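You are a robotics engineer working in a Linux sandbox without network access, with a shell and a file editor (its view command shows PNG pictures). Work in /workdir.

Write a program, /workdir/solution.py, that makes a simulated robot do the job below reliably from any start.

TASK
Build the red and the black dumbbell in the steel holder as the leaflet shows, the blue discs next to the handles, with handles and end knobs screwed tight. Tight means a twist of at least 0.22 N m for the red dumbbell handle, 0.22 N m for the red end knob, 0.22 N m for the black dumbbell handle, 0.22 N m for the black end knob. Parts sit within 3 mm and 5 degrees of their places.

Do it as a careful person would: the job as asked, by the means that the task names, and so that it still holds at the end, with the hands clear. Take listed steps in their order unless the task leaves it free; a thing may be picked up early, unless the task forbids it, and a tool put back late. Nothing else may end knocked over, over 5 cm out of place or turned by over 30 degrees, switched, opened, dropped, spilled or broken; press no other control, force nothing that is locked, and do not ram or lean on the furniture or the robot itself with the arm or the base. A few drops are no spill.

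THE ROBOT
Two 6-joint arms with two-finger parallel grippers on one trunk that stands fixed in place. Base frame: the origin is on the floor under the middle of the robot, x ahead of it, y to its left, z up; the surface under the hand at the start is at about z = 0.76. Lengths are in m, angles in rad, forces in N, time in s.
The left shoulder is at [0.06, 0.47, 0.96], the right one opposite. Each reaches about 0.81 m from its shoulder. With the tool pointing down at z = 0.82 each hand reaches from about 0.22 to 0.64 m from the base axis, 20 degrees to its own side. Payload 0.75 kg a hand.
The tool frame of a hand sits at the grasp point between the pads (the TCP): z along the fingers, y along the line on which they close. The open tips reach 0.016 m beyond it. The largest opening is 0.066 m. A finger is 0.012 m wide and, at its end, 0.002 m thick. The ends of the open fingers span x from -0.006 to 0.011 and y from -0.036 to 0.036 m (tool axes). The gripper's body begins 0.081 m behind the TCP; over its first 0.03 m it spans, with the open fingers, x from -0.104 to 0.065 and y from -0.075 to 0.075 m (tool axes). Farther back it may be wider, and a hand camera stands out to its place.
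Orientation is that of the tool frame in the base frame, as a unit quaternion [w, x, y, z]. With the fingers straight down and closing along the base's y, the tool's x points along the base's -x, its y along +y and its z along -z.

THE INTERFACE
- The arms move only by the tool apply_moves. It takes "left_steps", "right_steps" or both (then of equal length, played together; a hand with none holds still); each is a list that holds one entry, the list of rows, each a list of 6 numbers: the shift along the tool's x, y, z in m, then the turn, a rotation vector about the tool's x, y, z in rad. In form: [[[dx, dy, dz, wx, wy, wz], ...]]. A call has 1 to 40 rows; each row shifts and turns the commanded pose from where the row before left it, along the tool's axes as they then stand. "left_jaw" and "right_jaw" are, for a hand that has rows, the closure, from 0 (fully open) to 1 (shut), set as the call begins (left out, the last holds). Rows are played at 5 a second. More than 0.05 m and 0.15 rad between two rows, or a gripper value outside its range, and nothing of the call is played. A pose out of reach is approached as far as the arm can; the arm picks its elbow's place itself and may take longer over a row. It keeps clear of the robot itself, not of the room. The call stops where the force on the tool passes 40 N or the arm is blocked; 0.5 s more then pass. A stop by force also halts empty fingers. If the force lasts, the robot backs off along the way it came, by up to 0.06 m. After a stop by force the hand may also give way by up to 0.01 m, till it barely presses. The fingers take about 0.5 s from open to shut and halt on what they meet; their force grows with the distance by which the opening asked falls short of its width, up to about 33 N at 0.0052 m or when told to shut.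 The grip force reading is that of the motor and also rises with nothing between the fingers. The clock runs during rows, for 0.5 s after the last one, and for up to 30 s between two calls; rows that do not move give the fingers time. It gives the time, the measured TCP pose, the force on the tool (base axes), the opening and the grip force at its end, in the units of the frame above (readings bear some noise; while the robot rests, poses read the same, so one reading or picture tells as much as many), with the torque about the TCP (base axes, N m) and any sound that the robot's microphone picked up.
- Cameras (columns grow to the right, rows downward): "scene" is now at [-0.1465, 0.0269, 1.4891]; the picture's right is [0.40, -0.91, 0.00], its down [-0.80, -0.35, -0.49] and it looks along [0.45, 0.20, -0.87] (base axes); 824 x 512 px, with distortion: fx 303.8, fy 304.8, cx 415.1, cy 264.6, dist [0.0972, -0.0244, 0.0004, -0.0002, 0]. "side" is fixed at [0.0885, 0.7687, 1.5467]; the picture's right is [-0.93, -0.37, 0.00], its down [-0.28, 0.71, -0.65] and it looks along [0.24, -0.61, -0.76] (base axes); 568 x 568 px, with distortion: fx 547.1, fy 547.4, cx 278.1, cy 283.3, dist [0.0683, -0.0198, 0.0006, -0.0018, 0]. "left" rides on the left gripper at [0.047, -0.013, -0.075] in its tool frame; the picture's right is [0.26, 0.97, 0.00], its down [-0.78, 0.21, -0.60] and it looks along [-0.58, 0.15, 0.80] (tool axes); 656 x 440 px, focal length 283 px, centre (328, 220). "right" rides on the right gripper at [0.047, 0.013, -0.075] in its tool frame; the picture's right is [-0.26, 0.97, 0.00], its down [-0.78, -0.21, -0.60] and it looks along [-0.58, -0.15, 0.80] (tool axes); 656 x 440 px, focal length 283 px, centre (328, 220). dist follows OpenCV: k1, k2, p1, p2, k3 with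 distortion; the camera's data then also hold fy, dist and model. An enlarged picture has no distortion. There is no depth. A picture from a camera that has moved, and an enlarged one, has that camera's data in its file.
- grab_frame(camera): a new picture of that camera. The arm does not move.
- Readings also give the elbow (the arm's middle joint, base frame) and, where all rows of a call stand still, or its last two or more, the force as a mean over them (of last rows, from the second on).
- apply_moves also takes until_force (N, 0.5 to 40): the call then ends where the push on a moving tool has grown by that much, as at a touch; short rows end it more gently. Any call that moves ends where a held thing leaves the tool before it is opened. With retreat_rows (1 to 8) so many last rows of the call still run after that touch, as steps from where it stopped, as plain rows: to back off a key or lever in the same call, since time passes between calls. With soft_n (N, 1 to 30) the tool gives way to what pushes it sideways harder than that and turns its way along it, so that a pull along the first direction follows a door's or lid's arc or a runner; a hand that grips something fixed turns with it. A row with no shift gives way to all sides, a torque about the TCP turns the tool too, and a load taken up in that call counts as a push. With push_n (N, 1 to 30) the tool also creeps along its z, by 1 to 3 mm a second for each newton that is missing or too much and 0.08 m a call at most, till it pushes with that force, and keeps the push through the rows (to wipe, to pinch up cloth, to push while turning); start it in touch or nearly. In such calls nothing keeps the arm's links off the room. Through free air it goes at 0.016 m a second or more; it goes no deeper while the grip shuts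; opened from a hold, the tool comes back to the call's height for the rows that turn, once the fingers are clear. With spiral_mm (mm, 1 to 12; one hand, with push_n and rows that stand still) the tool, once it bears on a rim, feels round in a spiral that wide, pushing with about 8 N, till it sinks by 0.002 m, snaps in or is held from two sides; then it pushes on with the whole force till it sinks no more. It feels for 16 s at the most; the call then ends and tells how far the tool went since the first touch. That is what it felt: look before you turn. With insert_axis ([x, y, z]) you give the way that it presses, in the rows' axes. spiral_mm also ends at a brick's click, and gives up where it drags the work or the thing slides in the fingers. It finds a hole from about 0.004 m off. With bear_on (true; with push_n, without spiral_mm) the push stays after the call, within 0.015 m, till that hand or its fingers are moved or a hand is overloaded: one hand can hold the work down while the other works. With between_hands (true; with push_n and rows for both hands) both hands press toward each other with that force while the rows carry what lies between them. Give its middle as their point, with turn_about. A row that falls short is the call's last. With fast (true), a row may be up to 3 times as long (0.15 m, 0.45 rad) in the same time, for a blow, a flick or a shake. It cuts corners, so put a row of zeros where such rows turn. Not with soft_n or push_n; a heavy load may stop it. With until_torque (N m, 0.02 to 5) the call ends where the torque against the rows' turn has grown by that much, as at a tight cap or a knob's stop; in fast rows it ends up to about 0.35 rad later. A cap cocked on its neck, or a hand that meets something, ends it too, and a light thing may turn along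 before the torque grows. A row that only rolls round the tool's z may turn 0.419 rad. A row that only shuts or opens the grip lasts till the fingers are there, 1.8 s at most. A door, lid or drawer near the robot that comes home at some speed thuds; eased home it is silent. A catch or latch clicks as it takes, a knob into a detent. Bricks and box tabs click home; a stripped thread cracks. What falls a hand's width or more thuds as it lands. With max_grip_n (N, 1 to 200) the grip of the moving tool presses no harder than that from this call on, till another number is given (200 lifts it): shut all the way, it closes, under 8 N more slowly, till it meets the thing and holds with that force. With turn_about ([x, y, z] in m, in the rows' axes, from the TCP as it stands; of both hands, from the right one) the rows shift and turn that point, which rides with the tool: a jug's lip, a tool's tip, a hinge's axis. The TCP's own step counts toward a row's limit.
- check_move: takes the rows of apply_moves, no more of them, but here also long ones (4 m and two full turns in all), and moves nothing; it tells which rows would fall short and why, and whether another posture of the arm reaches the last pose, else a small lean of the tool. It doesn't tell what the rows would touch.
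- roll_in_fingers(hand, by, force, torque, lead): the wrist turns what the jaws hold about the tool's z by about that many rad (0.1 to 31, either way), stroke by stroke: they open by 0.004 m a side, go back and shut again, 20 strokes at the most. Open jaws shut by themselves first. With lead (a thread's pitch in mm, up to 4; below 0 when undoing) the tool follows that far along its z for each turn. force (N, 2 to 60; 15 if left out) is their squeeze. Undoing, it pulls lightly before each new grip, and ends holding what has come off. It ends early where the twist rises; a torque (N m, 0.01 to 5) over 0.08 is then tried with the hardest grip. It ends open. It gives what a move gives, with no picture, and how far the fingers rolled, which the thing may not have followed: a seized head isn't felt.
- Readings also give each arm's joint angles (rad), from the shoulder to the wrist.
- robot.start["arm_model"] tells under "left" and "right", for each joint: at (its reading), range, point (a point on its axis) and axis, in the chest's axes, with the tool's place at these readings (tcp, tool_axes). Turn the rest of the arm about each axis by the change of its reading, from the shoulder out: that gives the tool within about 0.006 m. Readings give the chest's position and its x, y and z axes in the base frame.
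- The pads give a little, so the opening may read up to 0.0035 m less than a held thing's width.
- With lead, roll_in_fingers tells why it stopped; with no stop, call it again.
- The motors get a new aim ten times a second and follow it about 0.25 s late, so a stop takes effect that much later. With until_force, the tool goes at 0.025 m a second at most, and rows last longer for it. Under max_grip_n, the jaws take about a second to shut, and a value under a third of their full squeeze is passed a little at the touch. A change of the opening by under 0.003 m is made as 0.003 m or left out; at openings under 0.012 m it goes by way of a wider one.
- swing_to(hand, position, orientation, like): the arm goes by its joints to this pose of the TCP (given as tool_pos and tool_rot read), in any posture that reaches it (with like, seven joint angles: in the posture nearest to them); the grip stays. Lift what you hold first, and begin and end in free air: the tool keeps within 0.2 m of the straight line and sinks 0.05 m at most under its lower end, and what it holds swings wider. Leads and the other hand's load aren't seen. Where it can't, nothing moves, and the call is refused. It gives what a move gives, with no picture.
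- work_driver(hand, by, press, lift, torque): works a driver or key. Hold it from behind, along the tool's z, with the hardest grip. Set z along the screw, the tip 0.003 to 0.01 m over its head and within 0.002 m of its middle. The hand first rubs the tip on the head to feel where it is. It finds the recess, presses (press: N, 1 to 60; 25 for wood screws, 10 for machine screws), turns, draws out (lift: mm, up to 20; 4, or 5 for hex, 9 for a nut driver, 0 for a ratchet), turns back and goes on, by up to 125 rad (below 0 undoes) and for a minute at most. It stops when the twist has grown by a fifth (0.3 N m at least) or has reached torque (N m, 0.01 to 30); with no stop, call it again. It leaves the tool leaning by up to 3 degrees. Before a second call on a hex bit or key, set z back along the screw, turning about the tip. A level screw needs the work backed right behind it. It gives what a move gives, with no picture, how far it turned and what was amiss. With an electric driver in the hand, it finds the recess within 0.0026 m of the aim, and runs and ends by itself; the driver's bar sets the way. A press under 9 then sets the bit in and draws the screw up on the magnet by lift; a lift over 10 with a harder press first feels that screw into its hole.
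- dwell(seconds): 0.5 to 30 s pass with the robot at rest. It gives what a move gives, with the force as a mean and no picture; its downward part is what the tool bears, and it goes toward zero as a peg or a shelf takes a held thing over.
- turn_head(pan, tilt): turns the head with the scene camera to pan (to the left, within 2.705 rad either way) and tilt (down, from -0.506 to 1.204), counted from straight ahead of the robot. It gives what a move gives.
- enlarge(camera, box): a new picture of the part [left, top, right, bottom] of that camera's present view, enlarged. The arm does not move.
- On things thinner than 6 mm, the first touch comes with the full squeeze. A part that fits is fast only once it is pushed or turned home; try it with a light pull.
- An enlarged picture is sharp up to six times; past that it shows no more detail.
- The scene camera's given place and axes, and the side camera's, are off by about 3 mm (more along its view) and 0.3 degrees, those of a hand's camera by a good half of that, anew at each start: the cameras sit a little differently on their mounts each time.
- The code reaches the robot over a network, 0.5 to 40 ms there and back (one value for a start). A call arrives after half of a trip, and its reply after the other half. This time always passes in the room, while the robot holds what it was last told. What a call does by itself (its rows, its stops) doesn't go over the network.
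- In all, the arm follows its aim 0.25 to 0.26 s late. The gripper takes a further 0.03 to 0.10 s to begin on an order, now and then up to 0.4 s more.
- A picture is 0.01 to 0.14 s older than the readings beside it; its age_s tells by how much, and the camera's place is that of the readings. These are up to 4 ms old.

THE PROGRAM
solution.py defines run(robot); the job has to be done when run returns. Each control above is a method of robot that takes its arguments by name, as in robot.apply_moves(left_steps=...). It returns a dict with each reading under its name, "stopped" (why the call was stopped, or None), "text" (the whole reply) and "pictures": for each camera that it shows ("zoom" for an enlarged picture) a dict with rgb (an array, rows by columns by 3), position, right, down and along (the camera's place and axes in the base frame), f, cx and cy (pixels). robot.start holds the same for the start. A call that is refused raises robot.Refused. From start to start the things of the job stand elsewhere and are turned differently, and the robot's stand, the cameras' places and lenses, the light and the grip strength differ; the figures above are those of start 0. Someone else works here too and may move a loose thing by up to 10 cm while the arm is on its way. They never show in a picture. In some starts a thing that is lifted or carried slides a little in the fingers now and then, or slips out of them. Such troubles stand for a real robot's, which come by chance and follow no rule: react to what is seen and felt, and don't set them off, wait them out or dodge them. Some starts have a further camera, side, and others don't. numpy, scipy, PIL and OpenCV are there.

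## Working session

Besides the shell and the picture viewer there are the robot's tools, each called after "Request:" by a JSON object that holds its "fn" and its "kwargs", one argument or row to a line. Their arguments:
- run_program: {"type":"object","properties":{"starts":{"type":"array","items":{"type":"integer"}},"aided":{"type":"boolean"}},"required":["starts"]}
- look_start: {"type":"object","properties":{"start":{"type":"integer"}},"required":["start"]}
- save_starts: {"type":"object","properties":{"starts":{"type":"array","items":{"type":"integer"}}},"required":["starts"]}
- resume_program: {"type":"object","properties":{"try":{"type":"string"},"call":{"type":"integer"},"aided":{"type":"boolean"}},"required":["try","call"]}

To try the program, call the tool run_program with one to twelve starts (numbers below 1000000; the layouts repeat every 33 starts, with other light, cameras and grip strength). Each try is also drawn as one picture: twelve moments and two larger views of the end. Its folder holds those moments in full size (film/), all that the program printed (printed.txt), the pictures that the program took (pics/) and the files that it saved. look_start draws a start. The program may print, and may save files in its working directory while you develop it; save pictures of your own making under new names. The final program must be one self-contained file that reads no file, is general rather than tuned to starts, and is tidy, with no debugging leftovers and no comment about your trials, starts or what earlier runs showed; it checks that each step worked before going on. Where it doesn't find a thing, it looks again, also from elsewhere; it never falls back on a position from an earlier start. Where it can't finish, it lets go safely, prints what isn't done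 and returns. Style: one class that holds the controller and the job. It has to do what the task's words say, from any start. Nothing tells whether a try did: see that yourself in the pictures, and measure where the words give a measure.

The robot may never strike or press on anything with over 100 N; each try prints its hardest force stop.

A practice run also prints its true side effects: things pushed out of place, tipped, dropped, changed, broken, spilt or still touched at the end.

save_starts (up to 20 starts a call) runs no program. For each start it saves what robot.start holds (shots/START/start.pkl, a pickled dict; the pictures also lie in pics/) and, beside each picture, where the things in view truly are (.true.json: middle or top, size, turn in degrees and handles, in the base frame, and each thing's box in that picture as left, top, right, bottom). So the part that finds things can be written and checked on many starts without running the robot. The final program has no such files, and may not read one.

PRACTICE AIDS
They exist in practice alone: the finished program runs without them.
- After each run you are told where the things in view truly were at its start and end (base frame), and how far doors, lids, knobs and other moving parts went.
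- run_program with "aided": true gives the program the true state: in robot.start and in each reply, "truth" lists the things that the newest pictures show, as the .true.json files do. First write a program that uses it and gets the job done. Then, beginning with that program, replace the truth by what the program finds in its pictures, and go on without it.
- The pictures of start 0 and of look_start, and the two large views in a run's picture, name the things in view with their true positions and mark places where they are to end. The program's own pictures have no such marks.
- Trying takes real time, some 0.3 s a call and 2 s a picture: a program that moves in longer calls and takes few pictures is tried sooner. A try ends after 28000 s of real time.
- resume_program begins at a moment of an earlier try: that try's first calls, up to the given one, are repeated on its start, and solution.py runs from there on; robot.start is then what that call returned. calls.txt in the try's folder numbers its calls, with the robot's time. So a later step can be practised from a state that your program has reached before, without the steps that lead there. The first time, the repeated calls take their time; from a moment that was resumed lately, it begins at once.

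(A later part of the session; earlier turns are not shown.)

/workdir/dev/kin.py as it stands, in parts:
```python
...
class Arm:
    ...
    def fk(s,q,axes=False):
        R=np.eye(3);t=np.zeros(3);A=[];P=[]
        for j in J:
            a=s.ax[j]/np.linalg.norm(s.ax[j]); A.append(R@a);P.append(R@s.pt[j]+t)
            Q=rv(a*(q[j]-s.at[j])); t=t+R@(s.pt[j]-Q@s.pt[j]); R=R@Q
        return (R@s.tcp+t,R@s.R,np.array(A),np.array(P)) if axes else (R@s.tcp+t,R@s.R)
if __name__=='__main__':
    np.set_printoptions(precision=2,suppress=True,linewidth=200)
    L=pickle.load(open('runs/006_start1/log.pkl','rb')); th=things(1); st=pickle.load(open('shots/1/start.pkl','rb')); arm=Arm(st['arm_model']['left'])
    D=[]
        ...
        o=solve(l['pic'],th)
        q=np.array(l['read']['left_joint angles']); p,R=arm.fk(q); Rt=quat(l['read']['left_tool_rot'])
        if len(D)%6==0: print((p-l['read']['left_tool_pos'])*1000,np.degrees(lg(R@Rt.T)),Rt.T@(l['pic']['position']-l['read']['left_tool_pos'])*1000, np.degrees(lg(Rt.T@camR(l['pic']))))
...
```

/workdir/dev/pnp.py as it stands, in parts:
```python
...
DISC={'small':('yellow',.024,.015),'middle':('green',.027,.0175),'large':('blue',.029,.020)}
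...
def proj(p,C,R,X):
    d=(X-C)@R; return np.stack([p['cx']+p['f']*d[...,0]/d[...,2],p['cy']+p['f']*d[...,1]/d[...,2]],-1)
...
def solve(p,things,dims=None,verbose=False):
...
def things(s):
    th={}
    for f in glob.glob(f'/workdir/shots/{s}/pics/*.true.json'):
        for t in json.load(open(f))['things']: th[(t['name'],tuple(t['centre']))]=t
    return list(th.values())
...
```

```bash
cd /workdir; cat > dev/base.py <<'EOF'
import sys; sys.path.insert(0,'/workdir/dev')
import numpy as np, cv2, pickle, time, os
from scipy.spatial.transform import Rotation as Rot
np.set_printoptions(precision=2,suppress=True,linewidth=200)
def quat(q): return Rot.from_quat([q[1],q[2],q[3],q[0]]).as_matrix()
def rv(v): return Rot.from_rotvec(v).as_matrix()
def lg(R): return Rot.from_matrix(R).as_rotvec()
DOWN=np.diag([-1.,1.,-1.])
def ori(yaw,pitch=0,roll=0): return rv([0,0,yaw])@rv([0,-pitch,0])@rv([roll,0,0])@DOWN
def split(R):
    z=-R[:,2]; ax=np.cross([0,0,1],z); n=np.linalg.norm(ax); lean=ax/max(n,1e-9)*np.arctan2(n,z[2])
    Y=rv(-lean)@R@DOWN; return np.arctan2(Y[1,0],Y[0,0]),lean
def join(yaw,lean): return rv(lean)@rv([0,0,yaw])@DOWN
SH={'left':np.array([.06,.47]),'right':np.array([.06,-.47])}
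def wrap(a): return (a+np.pi)%(2*np.pi)-np.pi
class X:
    def __init__(s,robot):
        s.r=robot; s.last=robot.start; s.log=[]
        s.cmd={h:s.pose(h) for h in ('left','right')}
    def pose(s,h): return np.array(s.last[h+'_tool_pos']),quat(s.last[h+'_tool_rot'])
    def az(s,h,p): d=p[:2]-SH[h]; return np.arctan2(d[1],d[0])
    def rows(s,h,p,R,step=0.03,turn=0.12):
        p0,R0=s.cmd[h]; y0,l0=split(R0); y1,l1=split(R)
        y0=s.az(h,p0)+wrap(y0-s.az(h,p0)); y1=s.az(h,p)+wrap(y1-s.az(h,p))
        n=int(max(1,np.ceil(np.linalg.norm(p-p0)/step),np.ceil((abs(y1-y0)+np.linalg.norm(l1-l0))/turn)))
        out=[]; Ri=R0
        for i in range(1,n+1):
            Rn=join(y0+(y1-y0)*i/n,l0+(l1-l0)*i/n); out.append([*map(float,Ri.T@(p-p0)/n),*map(float,lg(Ri.T@Rn))]); Ri=Rn
        return out
    def go(s,h,p,R,step=0.03,turn=0.12,tail=0,jaw=None,**kw):
        p=np.array(p,float); rows=s.rows(h,p,R,step,turn)+[[0]*6]*tail
        if jaw is not None: kw[h+'_jaw']=jaw
        for i in range(0,len(rows),40):
            s.last=s.r.apply_moves(**{h+'_steps':[rows[i:i+40]]},**kw)
        s.cmd[h]=(p,R); e=s.err(h)
        if s.last['stopped'] or np.linalg.norm(e[0])>25 or np.linalg.norm(e[1])>4:
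            print('STOP',s.last['stopped'],e,[l for l in s.last['text'].split('\n') if not l.startswith(('left','right','chest','head','clock'))]); s.cmd[h]=s.pose(h)
        return e
    def err(s,h):
        p,R=s.pose(h); return np.round((p-s.cmd[h][0])*1000,1),np.round(np.degrees(lg(R@s.cmd[h][1].T)),2)
    def shot(s,cam,tag=''):
        r=s.r.grab_frame(camera=cam); pic=r['pictures'][cam]; s.truth=r.get('truth')
        s.log.append(dict(tag=tag,cam=cam,pic=pic,read={k:v for k,v in s.last.items() if k not in('pictures','text')},cmd=dict(s.cmd),truth=r.get('truth')))
        return pic
    def zoom(s,cam,box,tag=''):
        r=s.r.enlarge(camera=cam,box=[int(b) for b in box]); pic=r['pictures']['zoom']; s.truth=r.get('truth')
        s.log.append(dict(tag=tag,cam='zoom'+cam,pic=pic,read={k:v for k,v in s.last.items() if k not in('pictures','text')},cmd=dict(s.cmd),truth=r.get('truth')))
        return pic
    def save(s): pickle.dump(s.log,open('log.pkl','wb'))
EOF
cat > solution.py <<'EOF'
import sys; sys.path.insert(0,'/workdir/dev')
from base import *
def run(robot):
    x=X(robot); rng=np.random.default_rng(1)
    x.go('right',[0.33,-0.35,1.08],ori(0))
    for h,regs in (('left',[(0.32,0.42),(0.33,0.30),(0.33,0.0),(0.3,0.1)]),('right',[(0.32,-0.11),(0.32,-0.2),(0.3,-0.03)])):
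        for cx,cy in regs:
            for i in range(9):
                c=np.array([cx+rng.uniform(-.04,.03),cy+rng.uniform(-.03,.03),rng.uniform(0.99,1.05)])
                if np.linalg.norm(c[:2]-SH[h])>0.53: c[:2]=SH[h]+(c[:2]-SH[h])*0.53/np.linalg.norm(c[:2]-SH[h])
                yaw=x.az(h,c)+rng.uniform(-2.4,2.4)
                x.go(h,c,ori(yaw,rng.uniform(-.15,.0)*(np.linalg.norm(c[:2]-SH[h])<0.45),0),tail=2); x.shot(h,'rnd')
        if h=='left':
            x.go(h,[0.3,0.4,1.0],ori(0))
            for c,yaw in (([0.30,0.39,0.85],0),([0.31,0.40,0.84],-1.5),([0.31,0.39,0.83],1.2),([0.30,0.47,0.84],0.2),([0.33,0.35,0.84],0.0),([0.42,0.35,0.88],0.0)):
                x.go(h,[*c[:2],0.9],ori(yaw)); x.go(h,c,ori(yaw),tail=2); x.shot(h,'low'); x.go(h,[*c[:2],0.9],ori(yaw))
            x.go(h,[0.33,0.3,1.0],ori(0))
            for c,yaw in (([0.352,0.156,0.88],0),([0.352,0.156,0.86],-1.5),([0.31,0.18,0.84],-0.5),([0.352,0.156,0.9],1.2),([0.352,0.156,0.9],-2.8)):
                x.go(h,c,ori(yaw),tail=2); x.shot(h,'holder')
            x.go(h,[0.33,0.3,1.0],ori(0))
            x.go(h,[0.36,0.49,1.0],ori(0))
            x.go(h,[0.345,0.48,0.87],ori(0,0.35),tail=2); x.shot(h,'side'); x.zoom(h,[200,100,460,300]); x.zoom(h,[300,200,560,400])
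            x.go(h,[0.33,0.4,1.05],ori(0))
    x.save()
EOF
```

```text
(no output)
```

Request:
{"fn": "run_program", "kwargs": {
  "starts": [1],
  "aided": true
}}

```text
start 1: the program ran to its end; ended at 329 s after 171 calls; force stops 0; side effects: none; picture: runs/007_start1/film.png
truly, at the start (base frame, m): steel dumbbell holder middle [0.352, 0.156, 0.77], turned 150.0 degrees; red dumbbell end middle [0.445, 0.435, 0.809], turned -90.0 degrees; small weight disc middle [0.285, 0.523, 0.771], turned -90.0 degrees; middle weight disc middle [0.365, -0.115, 0.773], turned -90.0 degrees; large weight disc middle [0.365, 0.347, 0.774], turned -90.0 degrees; large weight disc middle [0.285, -0.027, 0.774], turned -90.0 degrees; middle weight disc middle [0.285, -0.203, 0.773], turned -90.0 degrees; small weight disc middle [0.285, 0.435, 0.771], turned -90.0 degrees; black dumbbell end middle [0.445, -0.115, 0.809], turned -90.0 degrees; small weight disc middle [0.365, -0.203, 0.771], turned -90.0 degrees; middle weight disc middle [0.365, 0.435, 0.773], turned -90.0 degrees; large weight disc middle [0.285, 0.347, 0.774], turned -90.0 degrees; large weight disc middle [0.285, -0.115, 0.774], turned -90.0 degrees; middle weight disc middle [0.365, 0.523, 0.773], turned -90.0 degrees; small weight disc middle [0.365, -0.027, 0.771], turned -90.0 degrees; red dumbbell handle middle [0.445, 0.523, 0.86], turned -90.0 degrees
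truly, at the end (base frame, m): steel dumbbell holder middle [0.449, 0.151, 0.77], turned 151.0 degrees; red dumbbell end middle [0.445, 0.435, 0.809], turned -90.0 degrees; small weight disc middle [0.285, 0.523, 0.771], turned -90.0 degrees; middle weight disc middle [0.365, -0.115, 0.773], turned -90.0 degrees; large weight disc middle [0.365, 0.347, 0.774], turned -90.0 degrees; large weight disc middle [0.285, -0.027, 0.774], turned -90.0 degrees; middle weight disc middle [0.285, -0.203, 0.773], turned -90.0 degrees; small weight disc middle [0.285, 0.435, 0.771], turned -90.0 degrees; black dumbbell end middle [0.445, -0.115, 0.809], turned -90.0 degrees; small weight disc middle [0.365, -0.203, 0.771], turned -90.0 degrees; middle weight disc middle [0.365, 0.435, 0.773], turned -90.0 degrees; large weight disc middle [0.285, 0.347, 0.774], turned -90.0 degrees; large weight disc middle [0.285, -0.115, 0.774], turned -90.0 degrees; middle weight disc middle [0.365, 0.523, 0.773], turned -90.0 degrees; small weight disc middle [0.365, -0.027, 0.771], turned -90.0 degrees; red dumbbell handle middle [0.445, 0.523, 0.86], turned -90.0 degrees
```

```bash
cd /workdir; cat > dev/showlog.py <<'EOF'
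import sys,pickle,cv2,numpy as np
def mont(ims,out,cols,w=None,labels=None):
    if w: ims=[cv2.resize(i,(w,int(i.shape[0]*w/i.shape[1])),interpolation=cv2.INTER_AREA if w<i.shape[1] else cv2.INTER_CUBIC) for i in ims]
    H=max(i.shape[0] for i in ims); W=max(i.shape[1] for i in ims); rows=(len(ims)+cols-1)//cols
    M=np.zeros((rows*H,cols*W,3),np.uint8)
    for k,i in enumerate(ims):
        r,c=divmod(k,cols); M[r*H:r*H+i.shape[0],c*W:c*W+i.shape[1]]=i[...,::-1]
        if labels: cv2.putText(M,str(labels[k]),(c*W+3,r*H+14),0,0.5,(0,255,255),1)
    cv2.imwrite(out,M)
if __name__=='__main__':
    L=pickle.load(open(sys.argv[1]+'/log.pkl','rb')); sel=sys.argv[4:]
    I=[i for i,l in enumerate(L) if l['tag'] in sel or str(i) in sel or not sel]
    mont([L[i]['pic']['rgb'] for i in I],'/workdir/dev/m1.png',int(sys.argv[2]),int(sys.argv[3]),[f"{i} {L[i]['tag']}" for i in I])
EOF
python3 - <<'EOF'
import pickle
L=pickle.load(open('runs/007_start1/log.pkl','rb'))
last=None
for i,l in enumerate(L):
    h=[t['centre'] for t in l['truth'] if 'holder' in t['name']]
    if h and h!=last: print(i,l['read']['clock'],l['read']['left_tool_pos'],l['read']['right_tool_pos'],h); last=h
print([(i,l['tag']) for i,l in enumerate(L) if l['tag']!='rnd'])
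EOF
python3 dev/showlog.py runs/007_start1 3 0 41 42 46 47 48 49
```

```text
0 7.7 [0.3161, 0.4453, 0.9986] [0.3286, -0.349, 1.0789] [[0.352, 0.156, 0.77]]
44 195.1 [0.3138, 0.183, 0.8326] [0.3267, -0.3509, 1.0797] [[0.449, 0.151, 0.77]]
[(36, 'low'), (37, 'low'), (38, 'low'), (39, 'low'), (40, 'low'), (41, 'low'), (42, 'holder'), (43, 'holder'), (44, 'holder'), (45, 'holder'), (46, 'holder'), (47, 'side'), (48, ''), (49, '')]
```

View /workdir/dev/m1.png

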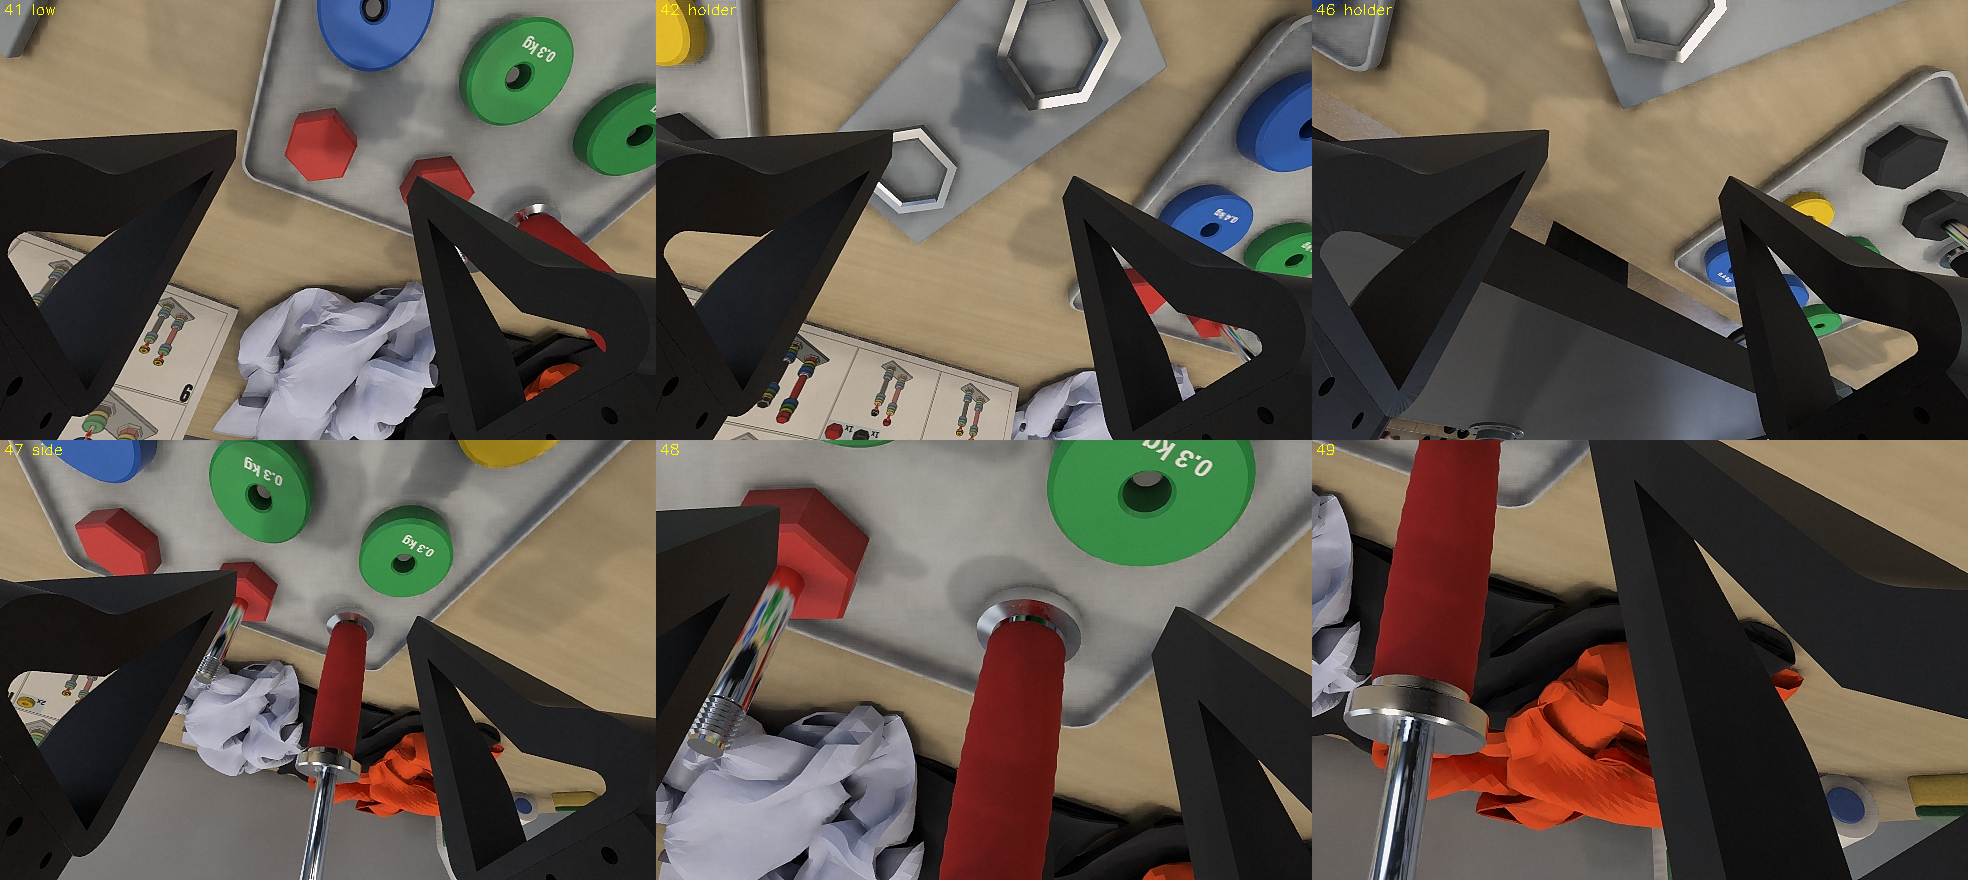

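```bash
cd /workdir; cat > dev/fit2.py <<'EOF'
import sys; sys.path.insert(0,'/workdir/dev')
from kin import *
np.set_printoptions(precision=2,suppress=True,linewidth=200)
run=sys.argv[1]; s=int(sys.argv[2])
L=pickle.load(open(run+'/log.pkl','rb')); th=things(s); st=pickle.load(open(f'shots/{s}/start.pkl','rb'))
ds=[(list(DISC).index(t['name'].split()[0]),np.array([*t['centre'][:2],0.764])) for t in th if 'disc' in t['name']]
D=[]
for l in L:
    if l['cam'] not in('left','right'): continue
    o=solve(l['pic'],th)
    if o is None: continue
    h=l['cam']; arm=Arm(st['arm_model'][h]); q=np.array(l['read'][h+'_joint angles'])
    # edge point -> (disc, radial dir, ring id)
    c=np.array([ds[j][1] for j in o['ID']]); k=np.array([ds[j][0] for j in o['ID']]); rel=o['X']-c
    r=np.linalg.norm(rel[:,:2],axis=1); R0=np.array([.024,.027,.029])[k]; T0=np.array([.015,.0175,.02])[k]
    u=np.c_[rel[:,:2]/r[:,None],0*r]; top=rel[:,2]>T0/2; inner=np.clip((R0-r)/0.002,0,1); side=abs(rel[:,2]-T0/2)<0.002
    o.update(k=k,u=u,top=np.where(side,.5,top*1.0),inner=inner,side=side,q=q,h=h,l=l,arm=arm); D.append(o)
pickle.dump(D,open(run+'/D.pkl','wb'))
def pts(o,g):
    # g: dR(3) dT(3) dc
    sg=np.where(o['side'],0,2*o['top']-1)
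    return o['X']+o['u']*(g[o['k']]-g[6]*o['inner'])[:,None]+np.array([0,0,1.])*(g[3+o['k']]*o['top']-g[6]*(1-o['inner'])*sg)[:,None]
def f(o,x,g): return ((proj(o['l']['pic'],o['C']+x[:3],rv(x[3:])@o['R'],pts(o,g))-o['U'])*o['N']).sum(1)-g[7]*1000
g=np.zeros(8); xs=np.zeros((len(D),6))
for it in range(8):
    A=np.zeros((8,8));b=np.zeros(8);keep=[];rr=[]
    for o,x in zip(D,xs):
        r=f(o,x,g); w=1/(1+(r/0.3)**2); rr.append(r)
        Jx=np.stack([(f(o,x+e*1e-6,g)-r)/1e-6 for e in np.eye(6)],1); Jg=np.stack([(f(o,x,g+e*1e-6)-r)/1e-6 for e in np.eye(8)],1)
        Hx=Jx.T@(Jx*w[:,None]);Hxg=Jx.T@(Jg*w[:,None]);bx=Jx.T@(r*w);Hi=np.linalg.inv(Hx)
        A+=Jg.T@(Jg*w[:,None])-Hxg.T@Hi@Hxg; b+=Jg.T@(r*w)-Hxg.T@Hi@bx; keep.append((Hi,Hxg,bx))
    dg=-np.linalg.solve(A,b); g+=dg
    for x,(Hi,Hxg,bx) in zip(xs,keep): x-=Hi@(bx+Hxg@dg)
print('dims',g*1000,np.median(abs(np.concatenate(rr))))
for o,x in zip(D,xs): o['C']=o['C']+x[:3];o['R']=rv(x[3:])@o['R'];o['X']=pts(o,g);o['U']=o['U']+o['N']*g[7]*1000
pickle.dump(D,open(run+'/D.pkl','wb'))
EOF
python3 dev/fit2.py runs/007_start1 1
cat > dev/fit3.py <<'EOF'
import sys; sys.path.insert(0,'/workdir/dev')
from kin import *
np.set_printoptions(precision=2,suppress=True,linewidth=200)
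DD=pickle.load(open(sys.argv[1]+'/D.pkl','rb'))
for h in ('left','right'):
  D=[o for o in DD if o['h']==h]
  for o in D:
    o['p0'],o['Rt0'],A,P=o['arm'].fk(o['q'],True)
    # gravity levers
    pts=[(P[1]+P[2])/2,(P[2]+P[4])/2,o['p0']-o['Rt0'][:,2]*0.11]; ms=[0.9,0.7,0.8]
    first=[1,3,5]
    o['tau']=np.array([sum(m*np.cross(c-P[j],[0,0,-9.81])@A[j] for c,m,f in zip(pts,ms,first) if j<=f) for j in range(6)])
  for mode in (0,1):
    def campose(x,o):
        dq=np.zeros(7); dq[J]=x[:6]+mode*x[12:18]*o['tau']
        p2,R2=o['arm'].fk(o['q']+dq); Dm=R2@o['Rt0'].T
        return p2+Dm@(o['C0']-o['p0'])+R2@x[6:9],rv(R2@x[9:12])@Dm@o['R0']
    def res(x):
        out=[]
        for o in D:
            C,R=campose(x,o); out.append(((proj(o['l']['pic'],C,R,o['X'][::4])-o['U'][::4])*o['N'][::4]).sum(1))
        return np.r_[np.concatenate(out),x[6:9]/0.002*.3,x[9:12]/0.004*.3,x[12:]/0.02]
    x=least_squares(res,np.zeros(18),loss='soft_l1').x
    print(h,mode,np.degrees(x[:6]),x[6:9]*1000,np.degrees(x[9:12]),np.degrees(x[12:]),np.median(abs(res(x))))
  for o in D:
        C,R=campose(x,o); Dm=o['R']@R.T; m=o['X'].mean(0); p=o['p0']
        print(o['n'],np.degrees(lg(Dm)),(o['C']+Dm@(m-C)-m)*1000,(o['C']+Dm@(p-C)-p)*1000, np.degrees(o['q'][J]).round())
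EOF
python3 dev/fit3.py runs/007_start1
```

```text
dims [-0.15  0.1   0.07  1.39  1.26  1.7   0.36  0.24] 0.1587860050062378
left 0 [-1.61  0.22 -0.52  4.22  0.95  2.57] [ 1.76  2.93 -5.05] [ 0.22 -0.21  0.81] [0. 0. 0. 0. 0. 0.] 0.5247422120125353
left 1 [-1.57 -1.1   0.07  4.14  0.8   2.45] [ 1.11  2.48 -2.78] [ 0.18 -0.11  0.64] [-0.    0.11 -0.03  0.79 -0.07 -0.01] 0.439009385400406
6 [-0.35  0.86  0.02] [ 1.12  0.72 -1.05] [ 4.49  2.07 -1.12] [  1. -20. 122.   6.  74. 118.]
6 [-0.53  0.66 -0.07] [ 1.53  0.49 -1.68] [ 4.27  2.69 -1.53] [  5. -15. 115.   2.  88.  12.]
6 [-0.38  1.    0.06] [ 1.18  0.29 -1.38] [ 5.3   1.88 -1.4 ] [  5. -14. 115.   6.  81.  74.]
10 [-0.25  0.12 -0.04] [ 0.46  0.73 -0.39] [ 1.2   1.78 -1.79] [ 21. -17. 117.  -6.  81. -75.]
6 [-0.18  1.04 -0.01] [ 0.73  0.58 -1.38] [ 5.12  1.33 -1.57] [ 13. -15. 114.   1.  80. 131.]
10 [-0.4   0.15  0.03] [1.14 0.4  0.77] [ 1.53  2.01 -1.72] [ 10. -15. 116.  -0.  78. -93.]
6 [-0.23  1.22 -0.01] [ 0.75  0.56 -1.55] [ 5.97  1.56 -1.23] [ 13. -16. 115.   3.  83.  73.]
6 [-0.22  0.7  -0.08] [ 1.4   0.49 -1.57] [ 4.33  1.4  -1.63] [ 16.  -7. 106.  -1.  89.  -9.]
11 [-0.34  0.17  0.02] [1.16 0.31 0.06] [ 1.79  1.79 -1.62] [  7. -16. 114.  -1.  83. -64.]
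8 [-0.24 -0.    0.01] [0.35 0.68 0.63] [ 0.29  1.76 -0.77] [ 34.  -8. 105.  -2.  83. -95.]
6 [-0.06  0.74  0.05] [ 0.34  0.93 -1.82] [ 3.4   1.17 -1.84] [ 25.  -6. 109.   7.  78.  77.]
6 [-0.05  1.32  0.06] [ 0.28  0.61 -1.63] [ 6.52  0.8  -1.04] [ 29. -15. 110.   4.  84. 100.]
6 [0.22 0.85 0.1 ] [-0.11  0.83 -1.04] [ 3.83 -0.14 -1.3 ] [ 38.  -7. 105.   1.  83.  60.]
6 [ 0.15  0.52 -0.02] [ 0.39  1.08 -1.88] [ 2.6   0.42 -2.12] [ 37.  -8. 106.  -0.  82.  84.]
7 [-0.04  0.05  0.07] [ 0.23  1.   -1.71] [ 0.39  1.12 -1.7 ] [ 37. -10. 105.  -2.  89. -20.]
6 [0.23 0.93 0.04] [ 0.27  1.1  -1.84] [ 4.74 -0.   -1.88] [ 34. -14. 108.   1.  86.  89.]
8 [-0.19  0.08 -0.01] [0.49 0.76 0.46] [ 0.9   1.6  -0.74] [ 35.  -5. 101.  -2.  85. -77.]
9 [-0.06  0.2  -0.01] [ 0.06  0.98 -1.37] [ 0.88  1.23 -1.46] [ 35. -10. 113.  -3.  82. -32.]
7 [-0.4   0.08 -0.05] [-0.47  0.53  1.52] [-0.04  2.13  0.88] [  60.   39.   40.   -1.  101. -135.]
6 [-0.45 -0.35  0.04] [-0.61  0.17  1.43] [-2.21  2.1   0.41] [ 62.  41.  34.  -1. 105. -33.]
7 [-0.28 -0.06 -0.06] [-0.55 -0.07  1.55] [-0.74  1.18  1.23] [ 60.  44.  26.  -1. 111.  36.]
8 [-0.22  0.46  0.02] [-0.4   0.57 -0.24] [1.45 1.39 1.14] [ 61.  41.  42.  -1.  99. 136.]
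8 [-0.1   0.09 -0.04] [-0.43  0.77  1.  ] [-0.17  1.17  1.23] [ 63.  41.  42.  -1. 100.  73.]
7 [-0.18  0.04 -0.07] [-0.45  0.38  1.2 ] [-0.28  1.13  1.16] [ 63.  41.  40.  -1. 101.  46.]
6 [-0.4  -0.38  0.01] [-0.32 -0.    1.71] [-1.97  1.72  0.82] [ 59.  40.  36.  -1. 105. -37.]
6 [-0.5  -0.17  0.  ] [-0.89  0.58  1.67] [-1.54  2.43  0.73] [ 63.  40.  43.  -1.  98. -59.]
8 [-0.17 -0.01 -0.07] [-0.43  0.09  0.95] [-0.65  0.88  1.38] [ 62.  45.  23.  -1. 113.  75.]
12 [-0.1   0.23 -0.05] [-0.28 -0.04  0.13] [0.67 0.42 0.36] [54. 20. 67.  3. 96. 52.]
6 [-0.28  0.05 -0.05] [-0.95  1.18 -0.18] [-0.56  2.29 -1.14] [ 63.  14.  85.  -5.  82. -98.]
4 [ 0.19 -0.36 -0.06] [-0.27  0.36  0.31] [-1.71 -0.46  0.62] [57. 20. 68. -1. 92.  7.]
4 [ 0.05  0.53 -0.1 ] [ 0.18  1.65 -1.51] [ 1.85  1.51 -1.38] [55. 21. 72. -1. 87. 96.]
4 [-0.44 -0.61  0.05] [-0.8   0.34  0.57] [-3.42  2.11 -0.72] [ 57.  21.  71.  -1.  89. -73.]
12 [-0.03  0.32 -0.03] [-0.28  0.67 -0.42] [ 1.04  0.82 -0.23] [55. 13. 81.  3. 89. 52.]
5 [-0.22 -0.2  -0.07] [-0.57  0.16 -0.24] [-1.3   1.26 -1.11] [ 59.  16.  73.  -1.  92. -81.]
6 [-0.14 -0.19  0.01] [-0.31  0.26  0.27] [-1.17  0.85 -0.28] [ 57.  19.  71.  -1.  91. -33.]
6 [-0.    0.45  0.04] [-0.22  1.8  -1.4 ] [ 1.91  1.8  -1.17] [ 59.  21.  70.  -1.  89. 129.]
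5 [-0.01  0.3   0.09] [ 0.64  1.18 -0.88] [ 1.09  1.16 -0.78] [ 18.  -3. 139.  -0.  44.  19.]
10 [-0.25  0.15  0.16] [0.53 1.85 0.33] [-0.17  2.08 -0.99] [ 16.  -1. 138.   0.  42. -70.]
6 [-0.17  0.49  0.12] [ 0.8   1.97 -1.09] [ 1.42  2.11 -0.8 ] [ 18.   2. 138.  -0.  40.  87.]
5 [-0.14 -0.07  0.19] [ 0.72  0.96 -1.72] [ 0.66  1.03 -1.74] [  0.  -3. 142.   0.  41.  12.]
6 [-0.14 -0.03  0.09] [0.19 1.66 0.69] [-0.31  1.89  0.03] [ 47.  23.  98.  -1.  59. -38.]
6 [-0.15  0.4   0.06] [ 0.2   1.24 -0.77] [ 1.36  1.58 -0.26] [ 47.  20.  95.  -1.  66. 116.]
5 [-0.23  0.13  0.03] [0.18 1.81 1.01] [ 0.35  2.31 -0.07] [  47.   20.   95.   -1.   65. -112.]
right 0 [-0.69 -0.74  0.2   2.76 -0.16  1.39] [-0.2  -1.9   1.22] [ 0.02 -0.18  0.18] [0. 0. 0. 0. 0. 0.] 0.27696690910416044
right 1 [-0.66 -1.17  0.95  2.72 -0.2   1.42] [-0.79 -2.25  2.39] [-0.04 -0.08  0.17] [-0.    0.03 -0.18  0.34  0.52 -0.01] 0.2655143129684302
8 [0.04 0.29 0.01] [ 0.33  0.21 -0.46] [ 1.52  0.04 -0.55] [  56.   15.   81.   -8.   81. -107.]
5 [ 0.07 -0.13 -0.02] [-0.05  0.27 -0.65] [-0.63 -0.   -0.91] [ 58.  19.  74.   0.  87. -97.]
10 [0.1  0.54 0.07] [-0.03 -0.1  -0.01] [ 2.6  -0.48 -0.76] [ 53.  20.  72.   0.  88. -72.]
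6 [-0.3  -0.07  0.07] [ 0.63 -0.11 -0.73] [ 0.34  1.15 -0.8 ] [52. 14. 80.  7. 85. 98.]
11 [ 0.04  0.33 -0.02] [0.23 0.01 0.15] [ 1.6  -0.16 -0.02] [ 54.  16.  74.  -0.  92. -28.]
7 [0.08 0.24 0.04] [ 0.08 -0.05 -0.07] [ 1.28 -0.37 -0.57] [ 54.  19.  74.   0.  87. -78.]
7 [ 0.07 -0.08  0.  ] [-0.09 -0.02 -0.34] [-0.4  -0.29 -0.61] [ 61.  19.  73.  -4.  90. -74.]
12 [0.03 0.36 0.03] [ 0.22  0.05 -0.31] [ 1.83 -0.07 -0.49] [ 53.  15.  82.  -3.  85. -47.]
9 [ 0.04  0.15 -0.02] [ 0.27  0.35 -0.42] [ 0.81  0.22 -0.41] [59. 18. 78. -0. 85. -3.]
6 [0.01 0.29 0.08] [-0.09  0.3   0.41] [1.31 0.26 0.46] [  49.    0.   99.   -0.   81. -125.]
9 [0.01 0.27 0.02] [ 0.13 -0.3  -0.45] [ 1.43 -0.34 -0.46] [  49.    3.   91.   -7.   82. -117.]
12 [-0.03  0.2   0.06] [-0.16  0.33  0.16] [0.97 0.42 0.49] [ 50.   3.  99.  -2.  83. -26.]
12 [-0.    0.41  0.08] [-0.13  0.04  0.24] [1.94 0.01 0.42] [ 49.   1. 102.  -3.  78. -64.]
12 [-0.02  0.31  0.08] [-0.35 -0.09 -0.24] [ 1.5  -0.02 -0.09] [ 46.   3.  96.  -5.  86. -48.]
4 [-0.45  0.49  0.01] [ 0.42 -0.36  0.28] [2.29 1.36 0.96] [ 42.  -0. 104.   5.  78.  74.]
4 [-0.64 -0.25  0.03] [ 0.17 -0.41 -0.65] [-0.86  2.18 -0.69] [ 49.   4.  94.   1.  80. 131.]
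12 [-0.02  0.41  0.02] [ 0.13 -0.07  0.24] [2.26 0.   0.62] [ 50.  -4.  97.  -5.  88. -66.]
7 [0.09 0.55 0.  ] [ 0.38  0.07 -0.04] [ 2.66 -0.31 -0.33] [  64.   25.   65.   -0.   90. -103.]
6 [-0.15  0.06 -0.05] [-0.22  0.11 -0.72] [ 0.14  0.83 -0.94] [ 66.  32.  49.  -0.  99. 105.]
10 [ 0.07  0.28 -0.01] [-0.07 -0.05  0.16] [ 1.05 -0.35 -0.1 ] [ 61.  25.  63.   0.  93. -32.]
8 [ 0.13  0.42 -0.06] [ 0.21 -0.42  0.5 ] [ 1.8  -1.02 -0.18] [ 61.  39.  34.  -0. 107. -46.]
3 [ 0.19 -0.16 -0.12] [ 0.17  0.62 -0.12] [-0.33 -0.09  0.01] [  63.   22.   74.   -0.   85. -127.]
6 [-0.33  0.03  0.  ] [-0.15 -0.51 -1.11] [-0.    0.96 -1.54] [ 59.  31.  50.   0.  99. 119.]
10 [ 0.09  0.24 -0.07] [ 0.44  0.02 -0.14] [ 1.21 -0.28 -0.21] [63. 29. 56.  0. 95.  1.]
5 [ 0.09  0.04 -0.05] [ 0.21 -0.21 -0.17] [ 0.11 -0.53 -0.61] [ 63.  37.  42.  -0. 100. -93.]
5 [0.2  0.26 0.  ] [-0.13  0.02 -0.23] [ 0.97 -0.84  0.16] [63. 30. 54. -0. 96. 68.]
```

```bash
cd /workdir; cat > dev/t1.py <<'EOF'
import sys; sys.path.insert(0,'/workdir/dev')
from kin import *
from showlog import mont
L=pickle.load(open('runs/007_start1/log.pkl','rb')); th=things(1)
out=[]
for i,box in ((41,(440,0,600,140)),(38,None),(47,(190,0,350,140))):
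    p=L[i]['pic']; o=solve(p,th)
    if o is None: print('none',i); continue
    if box is None:
        u=o['U'][o['ID']==o['ID'][0]].mean(0); box=(max(0,int(u[0]-80)),max(0,int(u[1]-70))); box=(*box,box[0]+160,box[1]+140)
    im=cv2.resize(p['rgb'][box[1]:box[3],box[0]:box[2]],None,fx=4,fy=4,interpolation=cv2.INTER_CUBIC)
    for u in o['U']: cv2.circle(im,tuple(np.int32((u-box[:2]+.5)*4-.5)),1,(255,0,255),-1)
    for u in proj(p,o['C'],o['R'],o['X']): cv2.circle(im,tuple(np.int32((u-box[:2]+.5)*4-.5)),1,(255,255,255),-1)
    out.append(im)
mont(out,'dev/m1.png',3)
EOF
python3 dev/t1.py
```

```text
none 41
none 47
```

View /workdir/dev/m1.png

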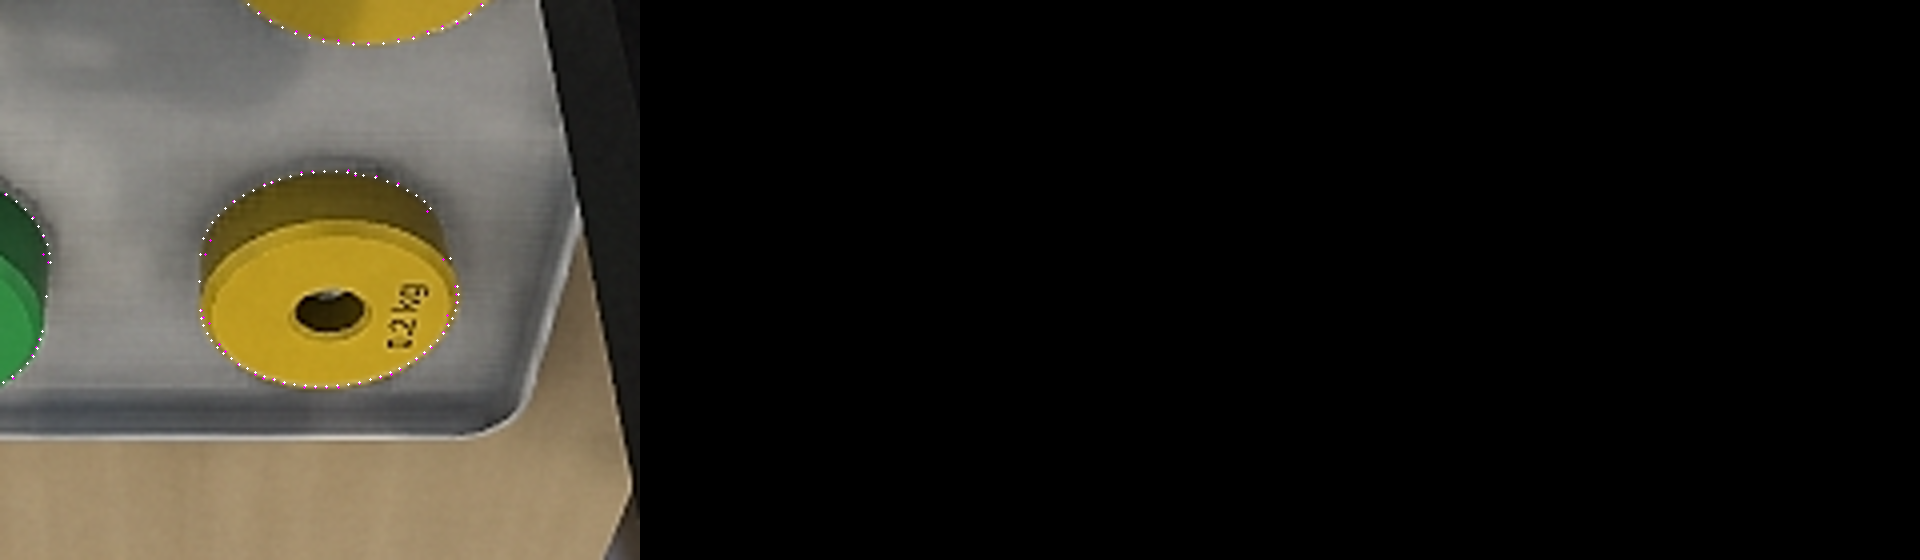

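```bash
cd /workdir; cat > dev/t2.py <<'EOF'
import sys; sys.path.insert(0,'/workdir/dev')
from kin import *
np.set_printoptions(precision=2,suppress=True,linewidth=200)
L=pickle.load(open('runs/007_start1/log.pkl','rb')); st=pickle.load(open('shots/1/start.pkl','rb'))
def ik(arm,p,R,q):
    q=q.copy()
    for i in range(8):
        p0,R0,A,P=arm.fk(q,True); Jm=np.vstack([np.cross(A,p0-P).T,A.T]); q[J]+=np.linalg.solve(Jm,np.r_[p-p0,lg(R@R0.T)])
    return q
prev={}
for l in L[:40]+L[50:62]:
    h=l['cam']
    if h not in('left','right'): continue
    arm=Arm(st['arm_model'][h]); q=np.array(l['read'][h+'_joint angles'])
    qr=ik(arm,np.array(l['read'][h+'_tool_pos']),quat(l['read'][h+'_tool_rot']),q); qc=ik(arm,*l['cmd'][h],q)
    if h in prev: print(h[0],np.degrees(qc-qr)[J],'moved',np.degrees(qr-prev[h])[J].round(),np.degrees(qr)[J].round())
    prev[h]=qr
EOF
python3 dev/t2.py | sed -n '1,12p;20,32p;42,50p'
```

```text
l [ 0.16  0.5  -0.78 -0.44  0.32 -0.31] moved [   4.    5.   -7.   -3.   13. -105.] [  5. -15. 115.   2.  88.  12.]
l [ 0.37  0.49 -0.33 -0.12  0.05  0.43] moved [ 0.  0. -0.  4. -7. 61.] [  5. -14. 115.   6.  81.  74.]
l [ 0.14 -0.13  0.04  0.06  0.29 -0.58] moved [  15.   -2.    2.  -12.    1. -149.] [ 21. -17. 117.  -6.  81. -75.]
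l [ 0.01  0.52 -1.05 -0.27  0.39  0.55] moved [ -8.   2.  -2.   7.  -1. 207.] [ 13. -15. 114.   1.  80. 131.]
l [-0.21  0.16 -0.13 -0.07  0.43 -0.25] moved [  -2.    0.    2.   -1.   -2. -224.] [ 10. -15. 116.  -0.  78. -93.]
l [ 0.29 -0.22 -0.98 -0.25  0.48  0.48] moved [  3.  -1.  -2.   4.   5. 166.] [ 13. -16. 115.   3.  83.  73.]
l [ 0.21  0.4  -0.92 -0.17  0.56 -0.88] moved [  3.   9.  -9.  -5.   5. -82.] [ 16.  -7. 106.  -1.  89.  -9.]
l [-0.15 -0.32  0.12 -0.1   0.1  -0.56] moved [ -9. -10.   8.   0.  -6. -55.] [  7. -16. 114.  -1.  83. -64.]
l [-0.13  0.31 -0.84  0.15  0.45 -0.84] moved [ 26.   8.  -9.  -1.   1. -31.] [ 34.  -9. 105.  -2.  84. -95.]
l [-0.33  0.39 -0.11  0.14  0.65 -0.09] moved [ -9.   2.   4.   9.  -5. 172.] [ 25.  -6. 109.   7.  78.  77.]
l [ 0.11 -0.41  0.12  0.18  0.49 -0.08] moved [ 4. -9.  2. -3.  6. 23.] [ 29. -15. 110.   4.  84. 100.]
l [ 0.24  0.39 -1.02  0.27  0.52 -0.37] moved [  9.   8.  -5.  -3.  -1. -40.] [ 38.  -7. 105.   1.  83.  60.]
l [-0.2  -0.93  0.54  0.82 -0.3   0.26] moved [-2.  3. -8.  0.  5. 69.] [ 60.  44.  26.  -1. 110.  36.]
l [ 0.21 -2.56  1.62  0.8  -0.69  0.24] moved [  1.  -3.  15.   0. -11. 100.] [ 61.  41.  42.  -1.  99. 136.]
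l [ 0.07 -1.84  0.54  1.01 -0.27 -0.7 ] moved [  2.  -0.  -0.  -0.   1. -63.] [ 63.  40.  42.  -1. 100.  73.]
l [ 0.04 -1.04 -0.86  0.88  0.69 -0.58] moved [  0.  -0.  -2.   0.   2. -27.] [ 63.  40.  40.  -1. 101.  46.]
l [-0.4  -1.52  0.28  0.95 -0.   -0.52] moved [ -4.   0.  -4.  -0.   4. -83.] [ 59.  41.  35.  -1. 105. -37.]
l [ 0.13 -1.57 -0.27  0.88  0.43 -0.74] moved [  3.  -1.   8.   0.  -7. -22.] [ 62.  40.  43.  -1.  98. -59.]
l [-0.37 -0.82 -0.07  0.94  0.24  0.28] moved [ -1.   5. -20.   0.  14. 134.] [ 62.  45.  23.  -1. 112.  75.]
l [-0.51 -1.44  0.04  0.93  0.45 -0.9 ] moved [ -8. -25.  44.   3. -16. -23.] [54. 20. 67.  2. 96. 52.]
l [-0.   -1.5  -0.05  0.97  0.57 -1.02] moved [   9.   -6.   17.   -8.  -15. -149.] [ 63.  14.  85.  -5.  82. -97.]
l [-0.35 -0.11 -1.    0.88  0.56  0.12] moved [ -6.   6. -17.   4.  11. 104.] [57. 20. 68. -1. 92.  7.]
l [-0.45 -0.31 -0.1   0.67  0.59 -0.46] moved [-2.  1.  4.  0. -5. 89.] [55. 21. 72. -1. 87. 96.]
l [ 0.17 -0.39 -0.77  0.81  0.34 -1.01] moved [   2.    0.   -1.   -0.    2. -169.] [ 57.  21.  71.  -1.  89. -73.]
l [-0.34 -1.5   0.2   0.68  0.55 -0.21] moved [ -2.  -8.  10.   3.   1. 124.] [55. 13. 81.  3. 89. 52.]
r [-0.27 -0.29 -0.21 -0.07  0.4   0.32] moved [ -2.  -6.   8.   7.  -3. 171.] [52. 14. 80.  7. 85. 98.]
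r [ 0.25  0.99 -1.41 -0.16  0.67 -0.18] moved [   2.    1.   -7.   -7.    7. -127.] [ 54.  15.  74.  -0.  92. -29.]
r [-0.17  0.75 -0.15 -0.17  0.19 -0.16] moved [ -0.   3.  -0.   1.  -5. -49.] [ 54.  19.  74.   0.  87. -78.]
r [ 0.14 -0.15 -1.22 -0.23  0.73  0.34] moved [ 8.  0. -0. -4.  3.  4.] [ 61.  19.  73.  -4.  90. -74.]
r [-0.17 -0.23 -0.37 -0.07  0.58  0.19] moved [-8. -4.  9.  1. -4. 27.] [ 53.  15.  82.  -3.  85. -47.]
r [ 0.28  0.78 -1.19  0.11  0.61  0.12] moved [ 6.  3. -4.  3. -1. 44.] [59. 18. 78. -0. 84. -3.]
r [-0.14 -0.22 -0.15 -0.37  0.25  0.52] moved [-18. -16.  23.   7. -10. 123.] [ 40.   1. 101.   7.  74. 120.]
r [ 0.32  0.09 -0.95 -0.25  0.54 -0.3 ] moved [   9.   -1.   -2.   -7.    7. -245.] [  49.    0.   99.   -0.   81. -125.]
r [-0.01  0.85 -1.21 -0.52  0.58  0.49] moved [ 0.  3. -8. -7.  1.  9.] [  49.    3.   91.   -7.   82. -117.]
```

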